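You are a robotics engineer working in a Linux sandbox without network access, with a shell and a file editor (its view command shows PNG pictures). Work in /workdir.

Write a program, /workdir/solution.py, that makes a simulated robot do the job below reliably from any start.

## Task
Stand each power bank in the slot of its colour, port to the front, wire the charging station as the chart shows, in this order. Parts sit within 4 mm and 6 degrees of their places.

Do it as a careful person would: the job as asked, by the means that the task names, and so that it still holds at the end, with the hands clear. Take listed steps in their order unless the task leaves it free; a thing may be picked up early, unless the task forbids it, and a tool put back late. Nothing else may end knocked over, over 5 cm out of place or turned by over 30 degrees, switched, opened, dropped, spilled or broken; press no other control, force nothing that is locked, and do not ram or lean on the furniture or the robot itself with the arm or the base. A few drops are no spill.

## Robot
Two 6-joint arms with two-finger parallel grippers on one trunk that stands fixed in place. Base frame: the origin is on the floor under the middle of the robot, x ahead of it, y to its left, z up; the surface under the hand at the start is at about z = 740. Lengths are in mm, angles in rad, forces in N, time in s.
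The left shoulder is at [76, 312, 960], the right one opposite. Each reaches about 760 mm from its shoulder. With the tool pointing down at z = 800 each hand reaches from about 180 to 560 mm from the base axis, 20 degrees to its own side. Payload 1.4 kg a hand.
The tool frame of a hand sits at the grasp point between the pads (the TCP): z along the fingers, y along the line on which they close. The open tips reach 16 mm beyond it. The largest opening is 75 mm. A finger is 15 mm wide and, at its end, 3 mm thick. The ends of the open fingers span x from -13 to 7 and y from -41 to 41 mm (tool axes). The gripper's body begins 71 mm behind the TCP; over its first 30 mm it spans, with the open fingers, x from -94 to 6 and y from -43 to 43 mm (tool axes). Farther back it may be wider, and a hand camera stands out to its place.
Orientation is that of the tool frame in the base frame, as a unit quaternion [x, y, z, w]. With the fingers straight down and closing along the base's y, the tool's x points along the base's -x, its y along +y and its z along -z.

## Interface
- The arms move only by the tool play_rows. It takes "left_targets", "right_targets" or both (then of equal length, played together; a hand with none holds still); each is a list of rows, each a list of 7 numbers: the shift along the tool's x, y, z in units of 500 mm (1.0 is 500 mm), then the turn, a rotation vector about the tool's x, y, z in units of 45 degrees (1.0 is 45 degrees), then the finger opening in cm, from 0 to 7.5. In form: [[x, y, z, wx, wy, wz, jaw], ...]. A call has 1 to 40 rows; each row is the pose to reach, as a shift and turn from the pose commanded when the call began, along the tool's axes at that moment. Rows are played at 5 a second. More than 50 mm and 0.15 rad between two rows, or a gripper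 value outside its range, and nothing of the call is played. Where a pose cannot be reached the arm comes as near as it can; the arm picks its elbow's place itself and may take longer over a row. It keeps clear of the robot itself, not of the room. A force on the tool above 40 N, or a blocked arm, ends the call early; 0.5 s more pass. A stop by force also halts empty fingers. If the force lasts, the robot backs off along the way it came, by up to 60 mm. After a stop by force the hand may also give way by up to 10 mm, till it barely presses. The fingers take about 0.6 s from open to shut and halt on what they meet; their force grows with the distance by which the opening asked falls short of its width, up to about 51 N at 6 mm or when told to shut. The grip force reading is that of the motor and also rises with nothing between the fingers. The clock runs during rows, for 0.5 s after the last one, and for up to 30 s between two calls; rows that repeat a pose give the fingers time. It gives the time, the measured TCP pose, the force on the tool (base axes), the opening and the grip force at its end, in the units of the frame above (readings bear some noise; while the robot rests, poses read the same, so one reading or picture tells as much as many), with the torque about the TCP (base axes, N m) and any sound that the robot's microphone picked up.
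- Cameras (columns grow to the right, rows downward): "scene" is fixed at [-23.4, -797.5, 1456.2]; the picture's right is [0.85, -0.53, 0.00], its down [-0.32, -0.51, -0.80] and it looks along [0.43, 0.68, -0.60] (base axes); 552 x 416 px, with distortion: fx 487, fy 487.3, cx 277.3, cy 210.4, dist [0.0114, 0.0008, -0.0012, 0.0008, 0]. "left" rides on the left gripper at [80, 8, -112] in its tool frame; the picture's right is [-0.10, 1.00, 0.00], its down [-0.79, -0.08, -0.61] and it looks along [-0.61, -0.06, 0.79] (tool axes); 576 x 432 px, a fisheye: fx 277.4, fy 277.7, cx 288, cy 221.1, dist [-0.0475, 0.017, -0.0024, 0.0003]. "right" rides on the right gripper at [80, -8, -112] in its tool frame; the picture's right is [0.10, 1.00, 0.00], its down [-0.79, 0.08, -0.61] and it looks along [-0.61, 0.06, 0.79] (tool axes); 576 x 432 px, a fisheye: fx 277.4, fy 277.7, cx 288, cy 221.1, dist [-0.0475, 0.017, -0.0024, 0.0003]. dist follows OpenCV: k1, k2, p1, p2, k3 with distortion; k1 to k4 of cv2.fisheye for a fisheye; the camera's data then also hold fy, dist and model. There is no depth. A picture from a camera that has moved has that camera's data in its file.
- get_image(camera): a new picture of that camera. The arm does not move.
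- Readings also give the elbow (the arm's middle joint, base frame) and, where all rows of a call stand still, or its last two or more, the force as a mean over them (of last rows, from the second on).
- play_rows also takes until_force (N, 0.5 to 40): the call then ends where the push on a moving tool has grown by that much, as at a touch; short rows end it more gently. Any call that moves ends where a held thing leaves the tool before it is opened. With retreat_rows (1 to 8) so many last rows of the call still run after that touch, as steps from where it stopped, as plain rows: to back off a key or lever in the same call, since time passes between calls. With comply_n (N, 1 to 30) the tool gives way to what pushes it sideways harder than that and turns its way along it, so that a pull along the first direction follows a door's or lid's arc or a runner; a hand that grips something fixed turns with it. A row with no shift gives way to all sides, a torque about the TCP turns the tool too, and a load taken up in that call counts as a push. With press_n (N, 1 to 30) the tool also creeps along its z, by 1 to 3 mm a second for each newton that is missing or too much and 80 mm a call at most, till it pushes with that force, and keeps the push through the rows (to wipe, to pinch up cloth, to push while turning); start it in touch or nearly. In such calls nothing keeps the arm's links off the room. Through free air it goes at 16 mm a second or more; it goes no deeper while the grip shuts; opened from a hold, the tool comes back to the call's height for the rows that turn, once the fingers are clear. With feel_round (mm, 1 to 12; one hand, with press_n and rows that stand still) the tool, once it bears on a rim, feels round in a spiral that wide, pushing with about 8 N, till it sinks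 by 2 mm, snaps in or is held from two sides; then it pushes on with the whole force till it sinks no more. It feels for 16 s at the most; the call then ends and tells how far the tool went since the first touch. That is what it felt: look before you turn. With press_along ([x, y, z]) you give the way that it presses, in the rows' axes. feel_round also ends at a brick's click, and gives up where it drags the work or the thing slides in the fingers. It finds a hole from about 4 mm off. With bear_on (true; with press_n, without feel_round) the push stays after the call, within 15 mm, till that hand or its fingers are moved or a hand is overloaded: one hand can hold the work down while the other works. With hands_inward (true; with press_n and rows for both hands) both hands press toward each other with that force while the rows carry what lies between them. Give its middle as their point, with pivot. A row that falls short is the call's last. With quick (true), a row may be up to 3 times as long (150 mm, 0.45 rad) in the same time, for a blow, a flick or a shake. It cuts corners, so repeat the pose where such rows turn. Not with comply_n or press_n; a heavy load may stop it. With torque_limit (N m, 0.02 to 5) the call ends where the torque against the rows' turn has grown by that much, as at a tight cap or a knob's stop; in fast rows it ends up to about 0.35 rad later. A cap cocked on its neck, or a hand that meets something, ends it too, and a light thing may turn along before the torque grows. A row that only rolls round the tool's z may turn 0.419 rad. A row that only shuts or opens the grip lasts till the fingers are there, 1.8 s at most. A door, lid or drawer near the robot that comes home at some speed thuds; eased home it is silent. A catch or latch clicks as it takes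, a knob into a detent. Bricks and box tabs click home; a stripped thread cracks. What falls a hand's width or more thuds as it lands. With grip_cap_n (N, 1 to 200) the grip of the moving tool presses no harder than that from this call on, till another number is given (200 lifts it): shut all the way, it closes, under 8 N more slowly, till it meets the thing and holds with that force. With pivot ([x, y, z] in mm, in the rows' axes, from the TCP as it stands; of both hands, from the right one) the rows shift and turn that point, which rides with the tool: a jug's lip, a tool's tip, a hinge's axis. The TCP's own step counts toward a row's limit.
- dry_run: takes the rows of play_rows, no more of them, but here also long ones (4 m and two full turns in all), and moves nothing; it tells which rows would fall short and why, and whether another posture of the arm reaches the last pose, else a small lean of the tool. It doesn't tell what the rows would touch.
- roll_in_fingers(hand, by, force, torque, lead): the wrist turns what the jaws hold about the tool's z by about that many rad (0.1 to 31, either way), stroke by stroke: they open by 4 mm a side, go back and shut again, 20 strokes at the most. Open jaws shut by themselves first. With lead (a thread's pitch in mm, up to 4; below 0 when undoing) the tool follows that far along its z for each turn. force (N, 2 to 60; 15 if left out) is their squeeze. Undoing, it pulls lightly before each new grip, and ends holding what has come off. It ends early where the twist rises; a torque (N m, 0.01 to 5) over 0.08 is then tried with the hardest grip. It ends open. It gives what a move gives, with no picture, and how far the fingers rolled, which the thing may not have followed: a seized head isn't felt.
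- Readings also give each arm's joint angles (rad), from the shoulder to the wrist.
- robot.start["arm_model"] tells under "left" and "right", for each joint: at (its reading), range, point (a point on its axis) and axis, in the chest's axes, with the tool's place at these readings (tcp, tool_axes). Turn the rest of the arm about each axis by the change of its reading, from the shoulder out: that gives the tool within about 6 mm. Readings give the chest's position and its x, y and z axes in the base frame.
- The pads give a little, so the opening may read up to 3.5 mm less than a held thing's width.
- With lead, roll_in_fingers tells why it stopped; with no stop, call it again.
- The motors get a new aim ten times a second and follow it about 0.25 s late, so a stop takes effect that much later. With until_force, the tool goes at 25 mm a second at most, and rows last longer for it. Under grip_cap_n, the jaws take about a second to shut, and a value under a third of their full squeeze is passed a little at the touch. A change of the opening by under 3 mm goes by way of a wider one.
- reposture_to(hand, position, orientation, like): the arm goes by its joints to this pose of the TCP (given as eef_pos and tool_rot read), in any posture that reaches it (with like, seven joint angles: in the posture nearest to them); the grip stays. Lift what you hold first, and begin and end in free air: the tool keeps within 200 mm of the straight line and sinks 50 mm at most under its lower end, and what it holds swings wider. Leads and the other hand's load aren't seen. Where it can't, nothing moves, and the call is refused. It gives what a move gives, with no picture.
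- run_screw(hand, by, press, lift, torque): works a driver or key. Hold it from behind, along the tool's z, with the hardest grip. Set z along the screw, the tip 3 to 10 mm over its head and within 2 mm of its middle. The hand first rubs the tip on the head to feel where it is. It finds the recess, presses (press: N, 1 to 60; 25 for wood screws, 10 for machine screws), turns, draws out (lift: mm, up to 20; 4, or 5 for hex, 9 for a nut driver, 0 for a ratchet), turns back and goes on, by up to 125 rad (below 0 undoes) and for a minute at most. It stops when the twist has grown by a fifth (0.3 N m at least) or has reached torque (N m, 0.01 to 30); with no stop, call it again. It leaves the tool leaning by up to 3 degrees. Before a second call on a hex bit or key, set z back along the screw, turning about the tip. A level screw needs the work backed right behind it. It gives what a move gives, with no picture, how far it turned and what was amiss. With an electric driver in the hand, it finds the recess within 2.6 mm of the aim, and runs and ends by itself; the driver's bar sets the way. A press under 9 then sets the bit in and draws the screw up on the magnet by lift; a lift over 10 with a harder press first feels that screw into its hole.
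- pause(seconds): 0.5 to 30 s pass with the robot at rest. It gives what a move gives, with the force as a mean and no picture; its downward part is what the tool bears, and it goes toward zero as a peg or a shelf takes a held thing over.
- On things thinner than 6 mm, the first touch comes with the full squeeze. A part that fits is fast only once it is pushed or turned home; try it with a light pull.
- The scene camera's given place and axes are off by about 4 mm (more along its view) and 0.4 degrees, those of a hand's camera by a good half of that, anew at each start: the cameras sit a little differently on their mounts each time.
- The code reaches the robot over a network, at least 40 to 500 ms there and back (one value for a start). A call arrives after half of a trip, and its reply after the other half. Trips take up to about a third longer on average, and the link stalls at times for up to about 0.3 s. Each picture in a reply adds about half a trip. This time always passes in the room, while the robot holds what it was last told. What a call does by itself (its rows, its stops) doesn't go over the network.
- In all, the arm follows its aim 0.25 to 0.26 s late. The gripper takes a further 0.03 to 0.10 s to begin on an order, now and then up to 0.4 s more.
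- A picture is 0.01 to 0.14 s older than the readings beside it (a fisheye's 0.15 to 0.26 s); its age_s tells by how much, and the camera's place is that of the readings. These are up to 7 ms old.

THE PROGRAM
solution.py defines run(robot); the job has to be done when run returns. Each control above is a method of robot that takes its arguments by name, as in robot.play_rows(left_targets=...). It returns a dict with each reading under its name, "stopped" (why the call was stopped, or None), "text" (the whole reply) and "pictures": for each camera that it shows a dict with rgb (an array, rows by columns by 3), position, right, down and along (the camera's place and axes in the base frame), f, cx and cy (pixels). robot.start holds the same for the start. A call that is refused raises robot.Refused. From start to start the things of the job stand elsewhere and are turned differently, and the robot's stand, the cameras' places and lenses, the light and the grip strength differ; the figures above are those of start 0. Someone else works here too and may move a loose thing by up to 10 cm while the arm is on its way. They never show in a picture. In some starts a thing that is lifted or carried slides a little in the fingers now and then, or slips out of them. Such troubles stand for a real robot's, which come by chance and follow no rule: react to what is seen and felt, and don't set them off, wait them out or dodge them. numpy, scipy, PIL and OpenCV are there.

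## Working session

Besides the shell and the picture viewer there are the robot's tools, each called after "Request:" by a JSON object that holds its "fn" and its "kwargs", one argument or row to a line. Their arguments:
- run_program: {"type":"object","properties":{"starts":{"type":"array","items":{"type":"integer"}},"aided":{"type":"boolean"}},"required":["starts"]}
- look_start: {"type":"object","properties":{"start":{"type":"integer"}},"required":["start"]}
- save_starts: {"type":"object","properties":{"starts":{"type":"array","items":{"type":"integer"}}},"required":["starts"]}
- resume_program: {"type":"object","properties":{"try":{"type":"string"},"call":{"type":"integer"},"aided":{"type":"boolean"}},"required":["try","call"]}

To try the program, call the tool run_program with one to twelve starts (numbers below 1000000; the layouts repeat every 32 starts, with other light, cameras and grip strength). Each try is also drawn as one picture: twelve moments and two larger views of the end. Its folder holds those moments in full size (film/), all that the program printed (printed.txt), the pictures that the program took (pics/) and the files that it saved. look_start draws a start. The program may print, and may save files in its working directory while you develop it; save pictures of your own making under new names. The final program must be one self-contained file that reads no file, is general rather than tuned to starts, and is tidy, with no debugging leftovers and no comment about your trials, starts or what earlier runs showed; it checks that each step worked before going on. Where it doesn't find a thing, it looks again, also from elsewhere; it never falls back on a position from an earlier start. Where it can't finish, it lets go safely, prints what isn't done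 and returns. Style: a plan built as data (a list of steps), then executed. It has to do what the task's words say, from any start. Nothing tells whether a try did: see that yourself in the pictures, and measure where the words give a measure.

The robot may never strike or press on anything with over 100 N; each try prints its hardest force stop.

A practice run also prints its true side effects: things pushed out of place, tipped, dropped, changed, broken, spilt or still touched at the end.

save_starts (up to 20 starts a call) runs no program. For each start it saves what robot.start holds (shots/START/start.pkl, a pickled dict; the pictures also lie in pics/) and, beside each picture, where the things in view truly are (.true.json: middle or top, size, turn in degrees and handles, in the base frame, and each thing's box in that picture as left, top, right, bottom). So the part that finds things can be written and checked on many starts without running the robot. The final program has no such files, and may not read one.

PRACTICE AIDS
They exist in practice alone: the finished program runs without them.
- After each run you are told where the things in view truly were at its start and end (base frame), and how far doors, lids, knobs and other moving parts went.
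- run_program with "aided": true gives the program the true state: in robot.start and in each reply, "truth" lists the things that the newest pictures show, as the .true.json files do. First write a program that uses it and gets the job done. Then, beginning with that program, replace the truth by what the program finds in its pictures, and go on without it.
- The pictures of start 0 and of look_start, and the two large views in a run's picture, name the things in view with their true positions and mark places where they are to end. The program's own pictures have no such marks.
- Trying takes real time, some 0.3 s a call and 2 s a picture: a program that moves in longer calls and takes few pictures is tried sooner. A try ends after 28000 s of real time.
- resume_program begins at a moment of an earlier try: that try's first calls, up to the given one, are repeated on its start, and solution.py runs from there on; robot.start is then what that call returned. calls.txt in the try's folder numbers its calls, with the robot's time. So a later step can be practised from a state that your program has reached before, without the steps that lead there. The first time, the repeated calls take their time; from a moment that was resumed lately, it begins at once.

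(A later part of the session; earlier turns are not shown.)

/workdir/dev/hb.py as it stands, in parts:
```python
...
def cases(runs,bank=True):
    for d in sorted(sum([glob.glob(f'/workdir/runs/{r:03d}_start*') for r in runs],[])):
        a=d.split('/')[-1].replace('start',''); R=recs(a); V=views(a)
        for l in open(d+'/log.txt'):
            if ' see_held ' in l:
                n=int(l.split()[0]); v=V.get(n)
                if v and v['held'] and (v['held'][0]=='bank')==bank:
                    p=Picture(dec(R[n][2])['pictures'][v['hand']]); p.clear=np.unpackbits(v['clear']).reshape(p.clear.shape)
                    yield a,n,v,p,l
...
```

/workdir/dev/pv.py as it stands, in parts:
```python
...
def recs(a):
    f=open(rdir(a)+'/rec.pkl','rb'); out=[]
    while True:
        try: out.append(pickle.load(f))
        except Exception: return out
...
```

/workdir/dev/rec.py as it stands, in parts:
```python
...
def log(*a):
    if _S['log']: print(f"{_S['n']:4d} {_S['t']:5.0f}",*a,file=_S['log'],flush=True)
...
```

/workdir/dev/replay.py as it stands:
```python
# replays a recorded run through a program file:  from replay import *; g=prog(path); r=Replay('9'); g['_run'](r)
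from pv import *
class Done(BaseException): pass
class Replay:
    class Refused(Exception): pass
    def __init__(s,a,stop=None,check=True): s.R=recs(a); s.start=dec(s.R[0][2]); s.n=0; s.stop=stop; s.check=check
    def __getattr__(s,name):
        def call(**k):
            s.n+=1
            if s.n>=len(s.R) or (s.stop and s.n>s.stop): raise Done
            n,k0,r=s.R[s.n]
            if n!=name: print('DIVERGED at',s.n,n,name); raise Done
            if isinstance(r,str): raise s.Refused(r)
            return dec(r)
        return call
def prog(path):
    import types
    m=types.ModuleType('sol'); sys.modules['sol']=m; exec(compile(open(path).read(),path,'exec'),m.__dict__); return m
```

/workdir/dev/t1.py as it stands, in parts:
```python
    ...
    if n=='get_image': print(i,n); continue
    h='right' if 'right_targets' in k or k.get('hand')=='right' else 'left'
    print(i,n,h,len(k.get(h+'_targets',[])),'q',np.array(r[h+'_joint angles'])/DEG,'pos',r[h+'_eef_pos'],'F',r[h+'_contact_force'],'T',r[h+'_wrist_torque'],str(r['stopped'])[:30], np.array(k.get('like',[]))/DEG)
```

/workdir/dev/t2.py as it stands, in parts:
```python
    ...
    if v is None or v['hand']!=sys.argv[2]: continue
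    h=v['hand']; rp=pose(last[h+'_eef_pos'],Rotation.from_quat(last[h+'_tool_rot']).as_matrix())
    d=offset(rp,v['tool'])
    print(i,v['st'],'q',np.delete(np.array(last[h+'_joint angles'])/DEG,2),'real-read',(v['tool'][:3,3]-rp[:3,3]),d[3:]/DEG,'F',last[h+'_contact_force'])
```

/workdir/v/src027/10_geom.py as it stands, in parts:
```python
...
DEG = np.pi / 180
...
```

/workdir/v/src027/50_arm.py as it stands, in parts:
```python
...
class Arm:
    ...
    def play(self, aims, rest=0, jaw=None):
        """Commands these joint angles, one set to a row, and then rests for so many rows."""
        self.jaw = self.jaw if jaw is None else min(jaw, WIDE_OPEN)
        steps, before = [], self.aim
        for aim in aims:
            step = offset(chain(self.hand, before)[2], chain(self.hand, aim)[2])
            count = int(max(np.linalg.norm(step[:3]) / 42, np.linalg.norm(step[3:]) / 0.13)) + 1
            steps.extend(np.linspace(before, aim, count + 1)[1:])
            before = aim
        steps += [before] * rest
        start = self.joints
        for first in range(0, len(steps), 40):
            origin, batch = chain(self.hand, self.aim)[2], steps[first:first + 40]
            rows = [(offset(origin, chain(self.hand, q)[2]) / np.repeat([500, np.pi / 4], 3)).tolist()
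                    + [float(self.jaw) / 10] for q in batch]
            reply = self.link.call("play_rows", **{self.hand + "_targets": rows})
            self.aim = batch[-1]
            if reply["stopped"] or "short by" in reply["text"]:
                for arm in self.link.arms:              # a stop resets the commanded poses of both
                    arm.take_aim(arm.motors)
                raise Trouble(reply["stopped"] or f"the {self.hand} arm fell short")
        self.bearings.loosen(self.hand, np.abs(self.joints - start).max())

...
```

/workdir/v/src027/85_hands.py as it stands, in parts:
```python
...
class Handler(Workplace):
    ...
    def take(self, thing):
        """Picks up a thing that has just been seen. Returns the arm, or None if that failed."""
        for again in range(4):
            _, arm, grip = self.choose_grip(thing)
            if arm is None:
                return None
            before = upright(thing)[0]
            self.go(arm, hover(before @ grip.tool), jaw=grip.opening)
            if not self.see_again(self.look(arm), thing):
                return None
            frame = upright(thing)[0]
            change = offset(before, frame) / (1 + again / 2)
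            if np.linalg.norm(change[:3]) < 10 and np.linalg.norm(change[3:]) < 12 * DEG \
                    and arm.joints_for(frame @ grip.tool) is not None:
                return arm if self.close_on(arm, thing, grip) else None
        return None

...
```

```bash
cd /workdir/dev && export OMP_NUM_THREADS=1 && cat > t4.py <<'E'
from hb import *
np.set_printoptions(precision=0,suppress=True,linewidth=200)
rows=[]
for d in sorted(glob.glob('/workdir/runs/02[23458]_start*')):
    a=d.split('/')[-1].replace('start',''); R=recs(a); L=open(d+'/log.txt').read().split('\n')
    for i,(n,k,r) in enumerate(R):
        if n!='play_rows' or isinstance(r,str): continue
        h='right' if 'right_targets' in k else 'left'; q=np.delete(np.array(r[h+'_joint angles'])/DEG,2); F=np.array(r[h+'_contact_force'])
        if r[h+'_eef_pos'][2]>850 and not r['stopped']: rows.append((q[2],np.linalg.norm(F)))
        if r['stopped'] and 'left the tool' not in r['stopped']:
            prev=[l for l in L if l.split() and l.split()[0].isdigit() and int(l.split()[0])<i and ('close_on' in l or 'rake' in l or 'stroke' in l or 'look' in l)][-2:]
            p=[x for x in R[:i] if x[0]=='play_rows' and h+'_targets' in x[1]][-1][2]
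            print(a,i,h[0],r['stopped'][8:50],'rows',len(k[h+'_targets']),'q',q,'pos',np.array(r[h+'_eef_pos']),'F',F,'before',np.array(p[h+'_contact_force']),np.array(p[h+'_joint angles'])[3]/DEG//1); print('      ',' || '.join(' '.join(l.split())[:110] for l in prev))
rows=np.array(rows)
for lo in range(25,80,5):
    m=(rows[:,0]>=lo)&(rows[:,0]<lo+5)
    if m.any(): print(lo,m.sum(),np.percentile(rows[m,1],[50,90,100]))
E
python3 t4.py
```

```text
022_36 260 r in row 10 (right hand): the arm was blocke rows 17 q [ 13.  33. 114.   1.  96.  13.] pos [ 487. -207.  781.] F [-0.  1.  0.] before [ 1. -0. -1.] 114.0
       251 608 stroke miss [0.4 1.7 2.1] F [-1.3, 2.5, 6.6] || 258 623 stroke miss [ 0.1 0.5 -0.6] F [-4.7, -0.7, 1.7]
022_36 310 r in row 10 (right hand): the arm was blocke rows 17 q [ -1.  32. 118.  -2.  88.   1.] pos [ 488. -302.  780.] F [0. 1. 1.] before [ 1. -0. -1.] 117.0
       301 735 stroke miss [-0.4 1.1 2.2] F [-1.6, 1.9, 7.7] || 308 749 stroke miss [ 2.1 0.8 -0.8] F [-5.5, -0.4, 1.2]
022_37 276 r in row 9 (right hand): the arm was blocked rows 17 q [ 15.  26. 122.   5.  96.  14.] pos [ 439. -202.  788.] F [ 0.  0. -0.] before [ 1.  0. -0.] 121.0
       267 626 stroke miss [-1.3 -0.1 1.2] F [-4.0, -5.0, 6.8] || 274 640 stroke miss [-0.4 1.4 -1.6] F [-4.1, -0.4, 1.2]
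022_37 279 r in row 9 (right hand): the arm was blocked rows 19 q [ 15.  25. 123.   3.  96.  14.] pos [ 439. -203.  794.] F [-2.  1. -2.] before [ 0.  0. -0.] 121.0
       267 626 stroke miss [-1.3 -0.1 1.2] F [-4.0, -5.0, 6.8] || 274 640 stroke miss [-0.4 1.4 -1.6] F [-4.1, -0.4, 1.2]
022_37 284 r in row 9 (right hand): the arm was blocked rows 17 q [ 15.  26. 122.   5.  96.  14.] pos [ 438. -203.  787.] F [-1.  0. -1.] before [ 1.  1. -0.] 121.0
       274 640 stroke miss [-0.4 1.4 -1.6] F [-4.1, -0.4, 1.2] || 282 654 stroke miss [ 0.7 1.1 -2.4] F [-4.2, -0.6, 1.1]
022_37 287 r in row 9 (right hand): the arm was blocked rows 19 q [ 15.  25. 123.   4.  96.  14.] pos [ 439. -203.  794.] F [-2. -0. -0.] before [-1.  0. -1.] 121.0
       274 640 stroke miss [-0.4 1.4 -1.6] F [-4.1, -0.4, 1.2] || 282 654 stroke miss [ 0.7 1.1 -2.4] F [-4.2, -0.6, 1.1]
022_37 292 r in row 9 (right hand): the arm was blocked rows 17 q [ 15.  27. 122.   4.  96.  14.] pos [ 442. -204.  786.] F [ 1.  1. -3.] before [0. 1. 1.] 121.0
       282 654 stroke miss [ 0.7 1.1 -2.4] F [-4.2, -0.6, 1.1] || 290 670 stroke miss [ 0.1 1.4 -1.7] F [-4.5, -0.9, 0.7]
022_37 295 r in row 9 (right hand): the arm was blocked rows 19 q [ 15.  26. 123.   2.  96.  14.] pos [ 442. -205.  787.] F [ 2.  1. -7.] before [ 1.  1. -3.] 121.0
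       282 654 stroke miss [ 0.7 1.1 -2.4] F [-4.2, -0.6, 1.1] || 290 670 stroke miss [ 0.1 1.4 -1.7] F [-4.5, -0.9, 0.7]
022_37 300 r in row 9 (right hand): the arm was blocked rows 17 q [ 15.  27. 122.   3.  96.  14.] pos [ 442. -205.  786.] F [ 0. -0. -2.] before [-0.  2.  1.] 121.0
       290 670 stroke miss [ 0.1 1.4 -1.7] F [-4.5, -0.9, 0.7] || 298 685 stroke miss [ 0.4 1.1 -2.1] F [-4.8, 0.5, 0.3]
022_37 303 r in row 9 (right hand): the arm was blocked rows 19 q [ 15.  26. 123.   2.  96.  14.] pos [ 442. -205.  787.] F [ 1.  1. -6.] before [ 0. -0. -2.] 121.0
       290 670 stroke miss [ 0.1 1.4 -1.7] F [-4.5, -0.9, 0.7] || 298 685 stroke miss [ 0.4 1.1 -2.1] F [-4.8, 0.5, 0.3]
022_37 308 r in row 9 (right hand): the arm was blocked rows 17 q [ 15.  27. 121.   4.  96.  14.] pos [ 441. -205.  787.] F [-0.  1. -0.] before [2. 0. 0.] 121.0
       298 685 stroke miss [ 0.4 1.1 -2.1] F [-4.8, 0.5, 0.3] || 306 700 stroke miss [ 0.9 1.9 -1.6] F [-4.8, -0.8, 0.0]
022_37 311 r in row 9 (right hand): the arm was blocked rows 19 q [ 15.  26. 122.   3.  96.  14.] pos [ 442. -205.  787.] F [ 2.  2. -6.] before [-0.  1. -0.] 121.0
       298 685 stroke miss [ 0.4 1.1 -2.1] F [-4.8, 0.5, 0.3] || 306 700 stroke miss [ 0.9 1.9 -1.6] F [-4.8, -0.8, 0.0]
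022_37 316 r in row 9 (right hand): the arm was blocked rows 17 q [ 15.  27. 122.   4.  96.  14.] pos [ 442. -205.  787.] F [-0.  2. -1.] before [-0. -1. -1.] 121.0
       306 700 stroke miss [ 0.9 1.9 -1.6] F [-4.8, -0.8, 0.0] || 314 715 stroke miss [-1. 0.9 -3.4] F [-4.4, 0.3, -0.3]
022_37 319 r in row 9 (right hand): the arm was blocked rows 19 q [ 15.  26. 123.   2.  96.  14.] pos [ 443. -205.  788.] F [ 2.  1. -8.] before [-0.  2. -1.] 121.0
       306 700 stroke miss [ 0.9 1.9 -1.6] F [-4.8, -0.8, 0.0] || 314 715 stroke miss [-1. 0.9 -3.4] F [-4.4, 0.3, -0.3]
022_37 329 r in row 9 (right hand): the arm was blocked rows 17 q [ 15.  27. 122.   3.  96.  14.] pos [ 442. -205.  786.] F [-1.  2.  0.] before [2. 0. 0.] 121.0
       314 715 stroke miss [-1. 0.9 -3.4] F [-4.4, 0.3, -0.3] || 327 739 stroke miss [ 0.6 1.2 -1.6] F [-5.5, -0.7, 0.1]
022_37 332 r in row 9 (right hand): the arm was blocked rows 19 q [ 15.  26. 123.   2.  96.  14.] pos [ 442. -205.  787.] F [ 3.  2. -6.] before [-1.  2.  0.] 121.0
       314 715 stroke miss [-1. 0.9 -3.4] F [-4.4, 0.3, -0.3] || 327 739 stroke miss [ 0.6 1.2 -1.6] F [-5.5, -0.7, 0.1]
022_37 360 r in row 1 (right hand): the force on the to rows 2 q [ 30.  37. 109.  19.  57. -69.] pos [387. -48. 769.] F [2. 2. 0.] before [-0. -1.  6.] 109.0
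       358 810 close_on right yellow small plug [378.2 -60.7 742.1] yaw101 lean-33 roll-0 open 27 cost 0.0 || 359 814 stroke miss [0.4 2. 3.4] F [-0.4, -0.9, 6.1]
022_37 380 r in row 10 (right hand): the arm was blocke rows 17 q [ 16.  24. 129.  -6.  98.  14.] pos [ 435. -204.  786.] F [1. 1. 0.] before [ 2.  0. -2.] 129.0
       376 847 stroke miss [-6.1 -3. -5.2] F [-5.0, -0.4, 0.4] || 378 854 stroke miss [-0.3 -1. -3.1] F [-4.9, -0.7, 0.4]
022_4 331 r in row 9 (right hand): the arm was blocked rows 17 q [ -1.  32. 116.   0.  88.   1.] pos [ 492. -302.  780.] F [-1.  1.  2.] before [ 4.  0. -3.] 115.0
       322 769 stroke miss [-1.5 1.4 3.5] F [-1.5, 3.8, 8.5] || 329 783 stroke miss [ 2.8 1.1 -0.9] F [-5.0, -0.5, -0.2]
022_51 172 r in row 12 (right hand): the force on the t rows 15 q [ 57.  77.  31.  37. 127.  51.] pos [466. 194. 798.] F [ 1.  2. -0.] before [ 0. -0.  0.] 28.0
       167 388 stroke miss [ 2.5 -3. -5.2] F [-6.1, -9.3, 0.4] || 169 394 stroke miss [ 0.8 -4.6 -9. ] F [-5.4, -9.4, 0.2]
022_51 178 r in row 9 (right hand): the force on the to rows 15 q [ 57.  75.  32.  36. 127.  51.] pos [471. 197. 816.] F [ 3. 10. -0.] before [ 3.  5. -0.] 26.0
       169 394 stroke miss [ 0.8 -4.6 -9. ] F [-5.4, -9.4, 0.2] || 175 408 stroke miss [ 1.1 -3.1 -6.5] F [-5.0, -8.2, 0.4]
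022_51 184 r in row 11 (right hand): the arm was blocke rows 11 q [ 57.  76.  32.  38. 126.  51.] pos [461. 194. 804.] F [2. 2. 1.] before [-5. -8.  0.] 32.0
       181 422 stroke miss [ 1.1 -3.4 -7.2] F [-5.5, -8.1, 0.4] || 183 428 stroke miss [ 2.3 -3.4 -5.4] F [-5.1, -7.6, 0.5]
022_51 329 r in row 9 (right hand): the arm was blocked rows 17 q [  0.  22. 128. -12.  92.   2.] pos [ 483. -302.  815.] F [-0.  2. -2.] before [ 1. -0.  1.] 127.0
       320 771 stroke miss [-0.2 0.5 1.3] F [-0.2, 2.8, 6.6] || 327 785 stroke miss [ 2.6 0.4 -0.4] F [-4.5, 1.1, 1.0]
022_51 332 r in row 9 (right hand): the arm was blocked rows 19 q [  0.  21. 130. -15.  92.   2.] pos [ 481. -302.  817.] F [-2.  1. -2.] before [-0.  2. -2.] 127.0
       320 771 stroke miss [-0.2 0.5 1.3] F [-0.2, 2.8, 6.6] || 327 785 stroke miss [ 2.6 0.4 -0.4] F [-4.5, 1.1, 1.0]
022_55 315 r in row 9 (right hand): the arm was blocked rows 17 q [  6.  32. 115.   1.  93.  10.] pos [ 489. -256.  781.] F [ 0. -0. -0.] before [ 2.  1. -1.] 115.0
       306 727 stroke miss [-2. -2.4 3.7] F [-0.7, -3.0, 10.8] || 313 743 stroke miss [ 2.7 0.2 -2.1] F [-4.6, -0.1, 1.8]
022_55 318 r in row 9 (right hand): the arm was blocked rows 19 q [  6.  31. 116.  -0.  93.  10.] pos [ 490. -256.  786.] F [-1. -0.  0.] before [ 0. -0. -0.] 115.0
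       306 727 stroke miss [-2. -2.4 3.7] F [-0.7, -3.0, 10.8] || 313 743 stroke miss [ 2.7 0.2 -2.1] F [-4.6, -0.1, 1.8]
022_55 323 r in row 9 (right hand): the arm was blocked rows 17 q [  6.  33. 115.   1.  93.  10.] pos [ 490. -256.  780.] F [-1.  1. -1.] before [ 1. -0. -0.] 114.0
       313 743 stroke miss [ 2.7 0.2 -2.1] F [-4.6, -0.1, 1.8] || 321 757 stroke miss [ 3.1 -0.4 -1.7] F [-4.3, 0.1, -0.3]
022_55 326 r in row 9 (right hand): the arm was blocked rows 19 q [  6.  32. 116.   0.  93.  10.] pos [ 490. -256.  783.] F [-2.  0. -2.] before [-1.  1. -1.] 114.0
       313 743 stroke miss [ 2.7 0.2 -2.1] F [-4.6, -0.1, 1.8] || 321 757 stroke miss [ 3.1 -0.4 -1.7] F [-4.3, 0.1, -0.3]
022_55 331 r in row 9 (right hand): the arm was blocked rows 17 q [  6.  33. 115.   1.  93.  10.] pos [ 490. -256.  780.] F [ 1.  1. -1.] before [1. 0. 0.] 114.0
       321 757 stroke miss [ 3.1 -0.4 -1.7] F [-4.3, 0.1, -0.3] || 329 771 stroke miss [ 2.7 -0.2 -1.8] F [-4.7, -0.4, 0.7]
022_55 334 r in row 9 (right hand): the arm was blocked rows 19 q [  6.  32. 116.   0.  93.  10.] pos [ 491. -256.  784.] F [-0.  0. -1.] before [ 1.  1. -1.] 114.0
       321 757 stroke miss [ 3.1 -0.4 -1.7] F [-4.3, 0.1, -0.3] || 329 771 stroke miss [ 2.7 -0.2 -1.8] F [-4.7, -0.4, 0.7]
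022_55 339 r in row 9 (right hand): the arm was blocked rows 17 q [  6.  32. 115.   2.  93.  10.] pos [ 490. -255.  781.] F [-0.  1.  1.] before [ 0. -0. -0.] 114.0
       329 771 stroke miss [ 2.7 -0.2 -1.8] F [-4.7, -0.4, 0.7] || 337 785 stroke miss [ 3.2 -0.6 -2. ] F [-5.0, -1.3, 1.1]
022_55 342 r in row 9 (right hand): the arm was blocked rows 19 q [  6.  31. 116.   1.  93.  10.] pos [ 490. -256.  788.] F [-1. -1.  0.] before [-0.  1.  1.] 114.0
       329 771 stroke miss [ 2.7 -0.2 -1.8] F [-4.7, -0.4, 0.7] || 337 785 stroke miss [ 3.2 -0.6 -2. ] F [-5.0, -1.3, 1.1]
022_55 347 r in row 9 (right hand): the arm was blocked rows 17 q [  6.  32. 115.   2.  93.  10.] pos [ 490. -256.  781.] F [-0.  1.  0.] before [-0. -0. -0.] 114.0
       337 785 stroke miss [ 3.2 -0.6 -2. ] F [-5.0, -1.3, 1.1] || 345 799 stroke miss [ 2.9 0.1 -1.9] F [-4.7, -0.3, 0.3]
022_55 350 r in row 9 (right hand): the arm was blocked rows 19 q [  6.  30. 116.   0.  93.  10.] pos [ 492. -256.  790.] F [-1.  1.  1.] before [-0.  1.  0.] 114.0
       337 785 stroke miss [ 3.2 -0.6 -2. ] F [-5.0, -1.3, 1.1] || 345 799 stroke miss [ 2.9 0.1 -1.9] F [-4.7, -0.3, 0.3]
022_55 355 r in row 9 (right hand): the arm was blocked rows 17 q [  6.  33. 115.   1.  93.  10.] pos [ 490. -255.  780.] F [-1.  0. -1.] before [-1. -0. -0.] 114.0
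       345 799 stroke miss [ 2.9 0.1 -1.9] F [-4.7, -0.3, 0.3] || 353 814 stroke miss [ 2.9 -0.1 -1.2] F [-4.9, -0.2, 0.9]
022_55 358 r in row 9 (right hand): the arm was blocked rows 19 q [  6.  32. 116.  -0.  93.  10.] pos [ 490. -256.  783.] F [-2. -1. -0.] before [-1.  0. -1.] 114.0
       345 799 stroke miss [ 2.9 0.1 -1.9] F [-4.7, -0.3, 0.3] || 353 814 stroke miss [ 2.9 -0.1 -1.2] F [-4.9, -0.2, 0.9]
022_55 532 r in row 10 (right hand): the arm was blocke rows 17 q [ -8.  33. 117.  -3.  85.  -3.] pos [ 491. -351.  778.] F [ 1. -0. -1.] before [ 2. -0. -4.] 116.0
       523 1234 stroke miss [-1.4 0.4 3.1] F [0.0, 2.4, 10.5] || 530 1249 stroke miss [ 2.9 0.8 -1.1] F [-4.8, -0.6, 0.2]
022_60 299 r in row 10 (right hand): the arm was blocke rows 17 q [  8.  25. 129.  -6.  93.   6.] pos [ 441. -254.  778.] F [ 0.  1. -1.] before [ 3.  0. -2.] 129.0
       290 697 stroke miss [-0.1 1.9 2.6] F [-0.4, 4.3, 10.3] || 297 711 stroke miss [ 3. -0.6 -1. ] F [-4.4, 0.1, 0.5]
023_19 151 r in row 10 (right hand): the arm was blocke rows 10 q [ 63.  63.  46.  46. 118.  61.] pos [367. 201. 830.] F [-1. -2.  0.] before [ 6.  9. -1.] 45.0
       146 380 stroke miss [-1.9 3.6 -1.6] F [-6.3, -8.0, -0.3] || 148 386 stroke miss [-2. 3. -0.8] F [-7.1, -9.3, 0.4]
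023_19 159 r in row 7 (right hand): the arm was blocked rows 7 q [ 72.  72.  32.  50. 131.  68.] pos [325. 255. 836.] F [ 0. -2. -0.] before [-1. -2.  0.] 33.0
       146 380 stroke miss [-1.9 3.6 -1.6] F [-6.3, -8.0, -0.3] || 148 386 stroke miss [-2. 3. -0.8] F [-7.1, -9.3, 0.4]
023_37 217 r in row 1 (right hand): the force on the to rows 2 q [-15.  32. 125.   2.  56. -52.] pos [ 432. -334.  758.] F [-6. -1.  7.] before [-6. -0.  6.] 125.0
       215 483 close_on right yellow large plug [ 443.2 -338.6 744.1] yaw42 lean-40 roll-0 open 42 cost 3.4 || 216 487 stroke miss [ 1.8 -0.9 1.4] F [-5.5, -0.1, 5.9]
023_4 292 r in row 9 (right hand): the arm was blocked rows 17 q [ -1.  32. 116.  -0.  88.   1.] pos [ 489. -302.  780.] F [ 0.  1. -0.] before [ 3. -0. -2.] 116.0
       283 679 stroke miss [-0. 3.3 2.8] F [0.4, 3.8, 9.7] || 290 694 stroke miss [ 2.3 0.4 -1.3] F [-4.5, -0.5, -0.3]
023_51 355 r in row 2 (right hand): the arm was blocked rows 2 q [ 67.  46.  99. -16. 107.  19.] pos [308. 201. 798.] F [-0. -1.  1.] before [-0. -1.  0.] 98.0
       348 805 close_on right green small plug [296.1 12.7 749.5] yaw76 lean-44 roll-6 open 38 cost 5.1 || 349 809 stroke miss [-1.4 -1.8 -2. ] F [-2.7, -6.4, 6.3]
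023_55 311 r in row 9 (right hand): the arm was blocked rows 17 q [ -8.  33. 116.  -1.  84.  -3.] pos [ 492. -350.  779.] F [0. 0. 2.] before [ 3.  0. -2.] 115.0
       302 695 stroke miss [-0.6 1.3 2.8] F [-0.5, 3.1, 9.4] || 309 710 stroke miss [ 2.3 -0.3 -1.3] F [-4.4, 0.7, 1.7]
024_19 847 l in row 1 (left hand): the force on the too rows 2 q [ -2.  16. 153. -23.  96.  12.] pos [355. 320. 760.] F [-1.  1.  6.] before [-11.  -2.  18.] 152.0
       845 2889 close_on left green small plug [356.2 311. 743.7] yaw11 lean-33 roll0 open 23 cost 0.0 || 846 2893 stroke miss [-0.9 0.6 3.2] F [-10.6, -1.8, 17.8]
024_19 984 r in row 7 (right hand): the arm was blocked rows 7 q [ 72.  77.  65. -73. 159. -57.] pos [396. 197. 871.] F [ 0. -1.  0.] before [ 1.  2. -0.] 67.0
       976 3250 close_on right green small plug [ 457.9 -175.6 749.4] yaw11 lean-40 roll0 open 27 cost 1.8 || 977 3254 stroke miss [-2.6 -0.3 -1.1] F [-7.2, -1.3, 6.4]
024_19 1013 r in row 7 (right hand): the arm was blocked rows 7 q [ 69.  66.  85. -70. 162. -46.] pos [402. 137. 862.] F [0. 0. 0.] before [1. 1. 0.] 87.0
       1005 3340 close_on right green small plug [ 439.6 -211.4 745.8] yaw-28 lean-33 roll0 open 23 cost 1.5 || 1006 3344 stroke miss [-1.9 0.3 0.2] F [-4.8, -0.9, 4.9]
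025_111 84 l in row 1 (left hand): the force on the too rows 2 q [  8.  15. 150.   0.  61. -67.] pos [306. 219. 760.] F [-1.  0.  3.] before [-2.  5. 14.] 150.0
       82 193 close_on left red large plug [294. 214.9 743.3] yaw-77 lean-33 roll0 open 30 cost 0.0 || 83 197 stroke miss [-3.2 1.9 2. ] F [-2.3, 4.8, 13.8]
025_111 216 r in row 10 (right hand): the arm was blocke rows 19 q [ 34.  32. 112.   8. 105.  30.] pos [431. -75. 794.] F [-1.  2. -1.] before [-2. -1.  0.] 111.0
       204 520 stroke miss [-0.1 -2.9 3.8] F [-2.7, -1.4, 7.2] || 213 550 stroke miss [ 3.2 -0.8 -0.9] F [-4.3, -1.9, 0.7]
025_111 237 r in row 10 (right hand): the arm was blocke rows 17 q [ 16.  24. 128.  -6.  97.  12.] pos [ 439. -205.  788.] F [-1.  1.  0.] before [ 1. -0. -1.] 128.0
       228 588 stroke miss [0.1 1. 2.2] F [0.0, 3.7, 10.1] || 235 606 stroke miss [ 1.4 0.5 -1.8] F [-4.4, -0.5, 1.4]
025_111 277 r in row 9 (right hand): the arm was blocked rows 17 q [ -1.  22. 132.  -8.  88.  -2.] pos [ 440. -303.  787.] F [ 1.  1. -1.] before [ 3.  1. -2.] 131.0
       268 696 stroke miss [-0.3 1. 2.1] F [-0.9, 3.4, 11.6] || 275 712 stroke miss [ 1.7 0.6 -2.1] F [-4.4, 0.1, 1.2]
025_171 194 r in row 1 (right hand): the force on the to rows 2 q [ 12.  14. 153. -11.  66. -49.] pos [ 313. -207.  759.] F [ 0. -0. -0.] before [-4. -6. 17.] 153.0
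       192 411 close_on right green small plug [ 306.3 -200.9 743.3] yaw61 lean-33 roll-0 open 27 cost 0.0 || 193 415 stroke miss [-2.6 -1.9 2.3] F [-4.1, -6.1, 17.1]
025_171 342 r in row 10 (right hand): the arm was blocke rows 17 q [ 18.  24. 129.  -7. 100.  10.] pos [ 438. -202.  787.] F [-0.  1.  1.] before [-0. -1. -3.] 128.0
       333 788 stroke miss [-1.2 -0.4 2.2] F [-2.3, 2.0, 9.8] || 340 803 stroke miss [ 2.3 -1. -0.9] F [-4.3, -0.1, 3.7]
025_308 94 l in row 10 (left hand): the arm was blocked rows 17 q [ 20.  25. 127.  -6. 101.  17.] pos [441. 181. 790.] F [ 0. -2. -1.] before [ 1. -0.  0.] 126.0
       90 178 stroke miss [ 3.8 0.8 -0.1] F [-4.8, 0.7, 0.5] || 92 184 stroke miss [-0. -0.2 0.6] F [-6.4, 0.5, 4.0]
025_341 106 l in row 10 (left hand): the arm was blocked rows 17 q [ 19.  27. 124.  -1.  99.  16.] pos [439. 188. 781.] F [-2. -1.  1.] before [ 1. -1. -1.] 123.0
       102 237 stroke miss [ 0.3 -1.4 -2.6] F [-5.1, 1.3, 1.6] || 104 243 stroke miss [-0.2 -1.1 -1.3] F [-6.4, 1.0, 2.3]
025_374 281 r in row 9 (right hand): the arm was blocked rows 17 q [  8.  25. 129.  -5.  95.   7.] pos [ 439. -256.  781.] F [ 0. -0. -2.] before [-0.  1. -2.] 128.0
       272 654 stroke miss [-1.5 1.1 1.7] F [-0.2, 3.5, 10.2] || 279 672 stroke miss [ 1.7 -0.2 -1.3] F [-5.6, 0.2, 1.3]
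025_374 320 r in row 10 (right hand): the arm was blocke rows 17 q [ -9.  25. 129.  -6.  85.  -8.] pos [ 437. -351.  779.] F [ 1.  2. -2.] before [ 2. -0. -2.] 129.0
       311 759 stroke miss [-2.2 0.7 1.5] F [-0.2, 3.2, 10.0] || 318 775 stroke miss [ 1.8 0.4 -0.6] F [-4.4, -0.4, 1.2]
025_408 284 r in row 9 (right hand): the arm was blocked rows 17 q [ 13.  33. 112.   6.  96.  12.] pos [ 488. -207.  788.] F [-0. -0. -1.] before [ 0. -0.  0.] 111.0
       275 642 stroke miss [ 0.3 -1.5 5.1] F [-0.3, -3.1, 8.9] || 282 656 stroke miss [ 2.8 -0.3 -0.3] F [-5.9, -1.0, 0.5]
025_408 287 r in row 9 (right hand): the arm was blocked rows 19 q [ 13.  32. 113.   3.  96.  12.] pos [ 489. -207.  790.] F [-0.  0. -2.] before [-0. -0. -1.] 111.0
       275 642 stroke miss [ 0.3 -1.5 5.1] F [-0.3, -3.1, 8.9] || 282 656 stroke miss [ 2.8 -0.3 -0.3] F [-5.9, -1.0, 0.5]
025_408 348 r in row 9 (right hand): the arm was blocked rows 17 q [ -1.  32. 116.   0.  89.   0.] pos [ 491. -302.  781.] F [0. 0. 2.] before [ 3. -1. -2.] 115.0
       344 800 stroke miss [ 4. -0.7 -0.3] F [-4.5, -0.6, 1.0] || 346 806 stroke miss [1.1 1. 0.3] F [-6.1, 0.2, 1.8]
025_441 256 r in row 9 (right hand): the arm was blocked rows 17 q [ 14.  34. 113.   2.  98.  16.] pos [ 491. -207.  780.] F [0. 1. 2.] before [ 1. -0. -1.] 112.0
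       247 598 stroke miss [-1.4 2.4 2.2] F [0.1, 3.7, 8.3] || 254 615 stroke miss [ 1.9 -0.2 -1.3] F [-5.4, 0.6, 1.5]
025_441 320 r in row 10 (right hand): the arm was blocke rows 17 q [ -0.  32. 117.  -1.  91.   3.] pos [ 490. -301.  778.] F [-0.  1.  1.] before [-1. -0. -2.] 116.0
       311 758 stroke miss [-2.9 0.9 2.5] F [-0.4, 2.6, 10.5] || 318 773 stroke miss [ 3.4 -0. -1.5] F [-4.7, 0.6, 2.6]
025_474 139 r in row 1 (right hand): the force on the to rows 2 q [ 49.  34. 129. -23.  82. -16.] pos [327.  20. 747.] F [-0. -0.  0.] before [-3. -6.  8.] 129.0
       137 297 close_on right green small plug [332.9 47.4 745.8] yaw68 lean-44 roll-6 open 38 cost 5.1 || 138 301 stroke miss [-1.6 -1.5 1.1] F [-3.1, -6.3, 7.5]
025_474 247 r in row 10 (right hand): the arm was blocke rows 17 q [ 16.  28. 123.  -0.  99.  13.] pos [ 441. -210.  774.] F [-1.  0.  1.] before [ 2.  0. -2.] 123.0
       238 553 stroke miss [-2.4 1.8 3.2] F [-1.7, 3.0, 10.7] || 245 569 stroke miss [ 2.8 -0.5 -1.6] F [-4.4, -1.2, 0.9]
025_474 295 r in row 9 (right hand): the arm was blocked rows 17 q [ -0.  26. 129.  -6.  90.   0.] pos [ 440. -301.  772.] F [ 1.  1. -2.] before [ 3. -0. -3.] 129.0
       286 672 stroke miss [-1.3 1.3 1.9] F [-0.8, 3.7, 10.1] || 293 688 stroke miss [ 1.6 0.7 -1.2] F [-3.9, -0.7, 2.0]
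028_1003 298 r in row 10 (right hand): the arm was blocke rows 17 q [ 18.  24. 129.  -6. 100.  10.] pos [ 438. -202.  786.] F [-0.  1.  1.] before [ 1. -1.  2.] 128.0
       289 758 stroke miss [-1. -0.6 2.3] F [-1.3, 2.5, 9.1] || 296 775 stroke miss [ 2.3 -1.3 -2.1] F [-3.4, -0.7, 1.5]
028_1011 254 r in row 12 (right hand): the force on the t rows 15 q [-3. 63. 41. 30. 90. -3.] pos [ 708. -340.  883.] F [ 6.  0. -1.] before [-37.  14.   1.] 41.0
       249 672 look [149. -1.] right st True || 251 678 look [ 224. -359.] right st False
028_1011 316 r in row 14 (right hand): the force on the t rows 17 q [29. 64. 28. 62. 96. -9.] pos [569. -48. 888.] F [-34. -15.   5.] before [ 6.  5. -0.] 81.0
       313 856 look [-26. -73.] right st True || 315 859 look [ -26. -111.] right st True
25 8 [ 7. 10. 10.]
30 13 [ 9. 10. 12.]
35 32 [10. 11. 18.]
40 29 [ 9. 11. 11.]
45 34 [ 9. 10. 11.]
50 36 [ 9. 10. 10.]
55 52 [8. 9. 9.]
60 45 [8. 9. 9.]
65 68 [7. 8. 9.]
70 74 [7. 8. 8.]
75 116 [6. 7. 8.]
```

```bash
cd /workdir; ls; wc -l src/*; diff -r src v/src027 && echo same; cat build.sh
```

```text
build.sh
dev
mont.py
old
pics
runs
shots
solution.py
src
start0
v
    14 src/00_head.py
    98 src/10_geom.py
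    84 src/20_picture.py
   173 src/30_shape.py
   172 src/40_things.py
   335 src/50_arm.py
   315 src/60_sight.py
   199 src/70_ways.py
   361 src/80_job.py
   421 src/85_hands.py
   227 src/90_skills.py
    98 src/99_plan.py
  2497 total
same
#!/bin/bash
# build.sh            -> final solution.py
# build.sh dev [x.py] -> with recorder (and an experiment that replaces run)
cd /workdir
if [ "$1" = dev ]; then shift; cat src/*.py "$@" dev/rec.py > solution.py; else cat src/*.py > solution.py; fi
python3 -m py_compile solution.py && rm -rf __pycache__
```

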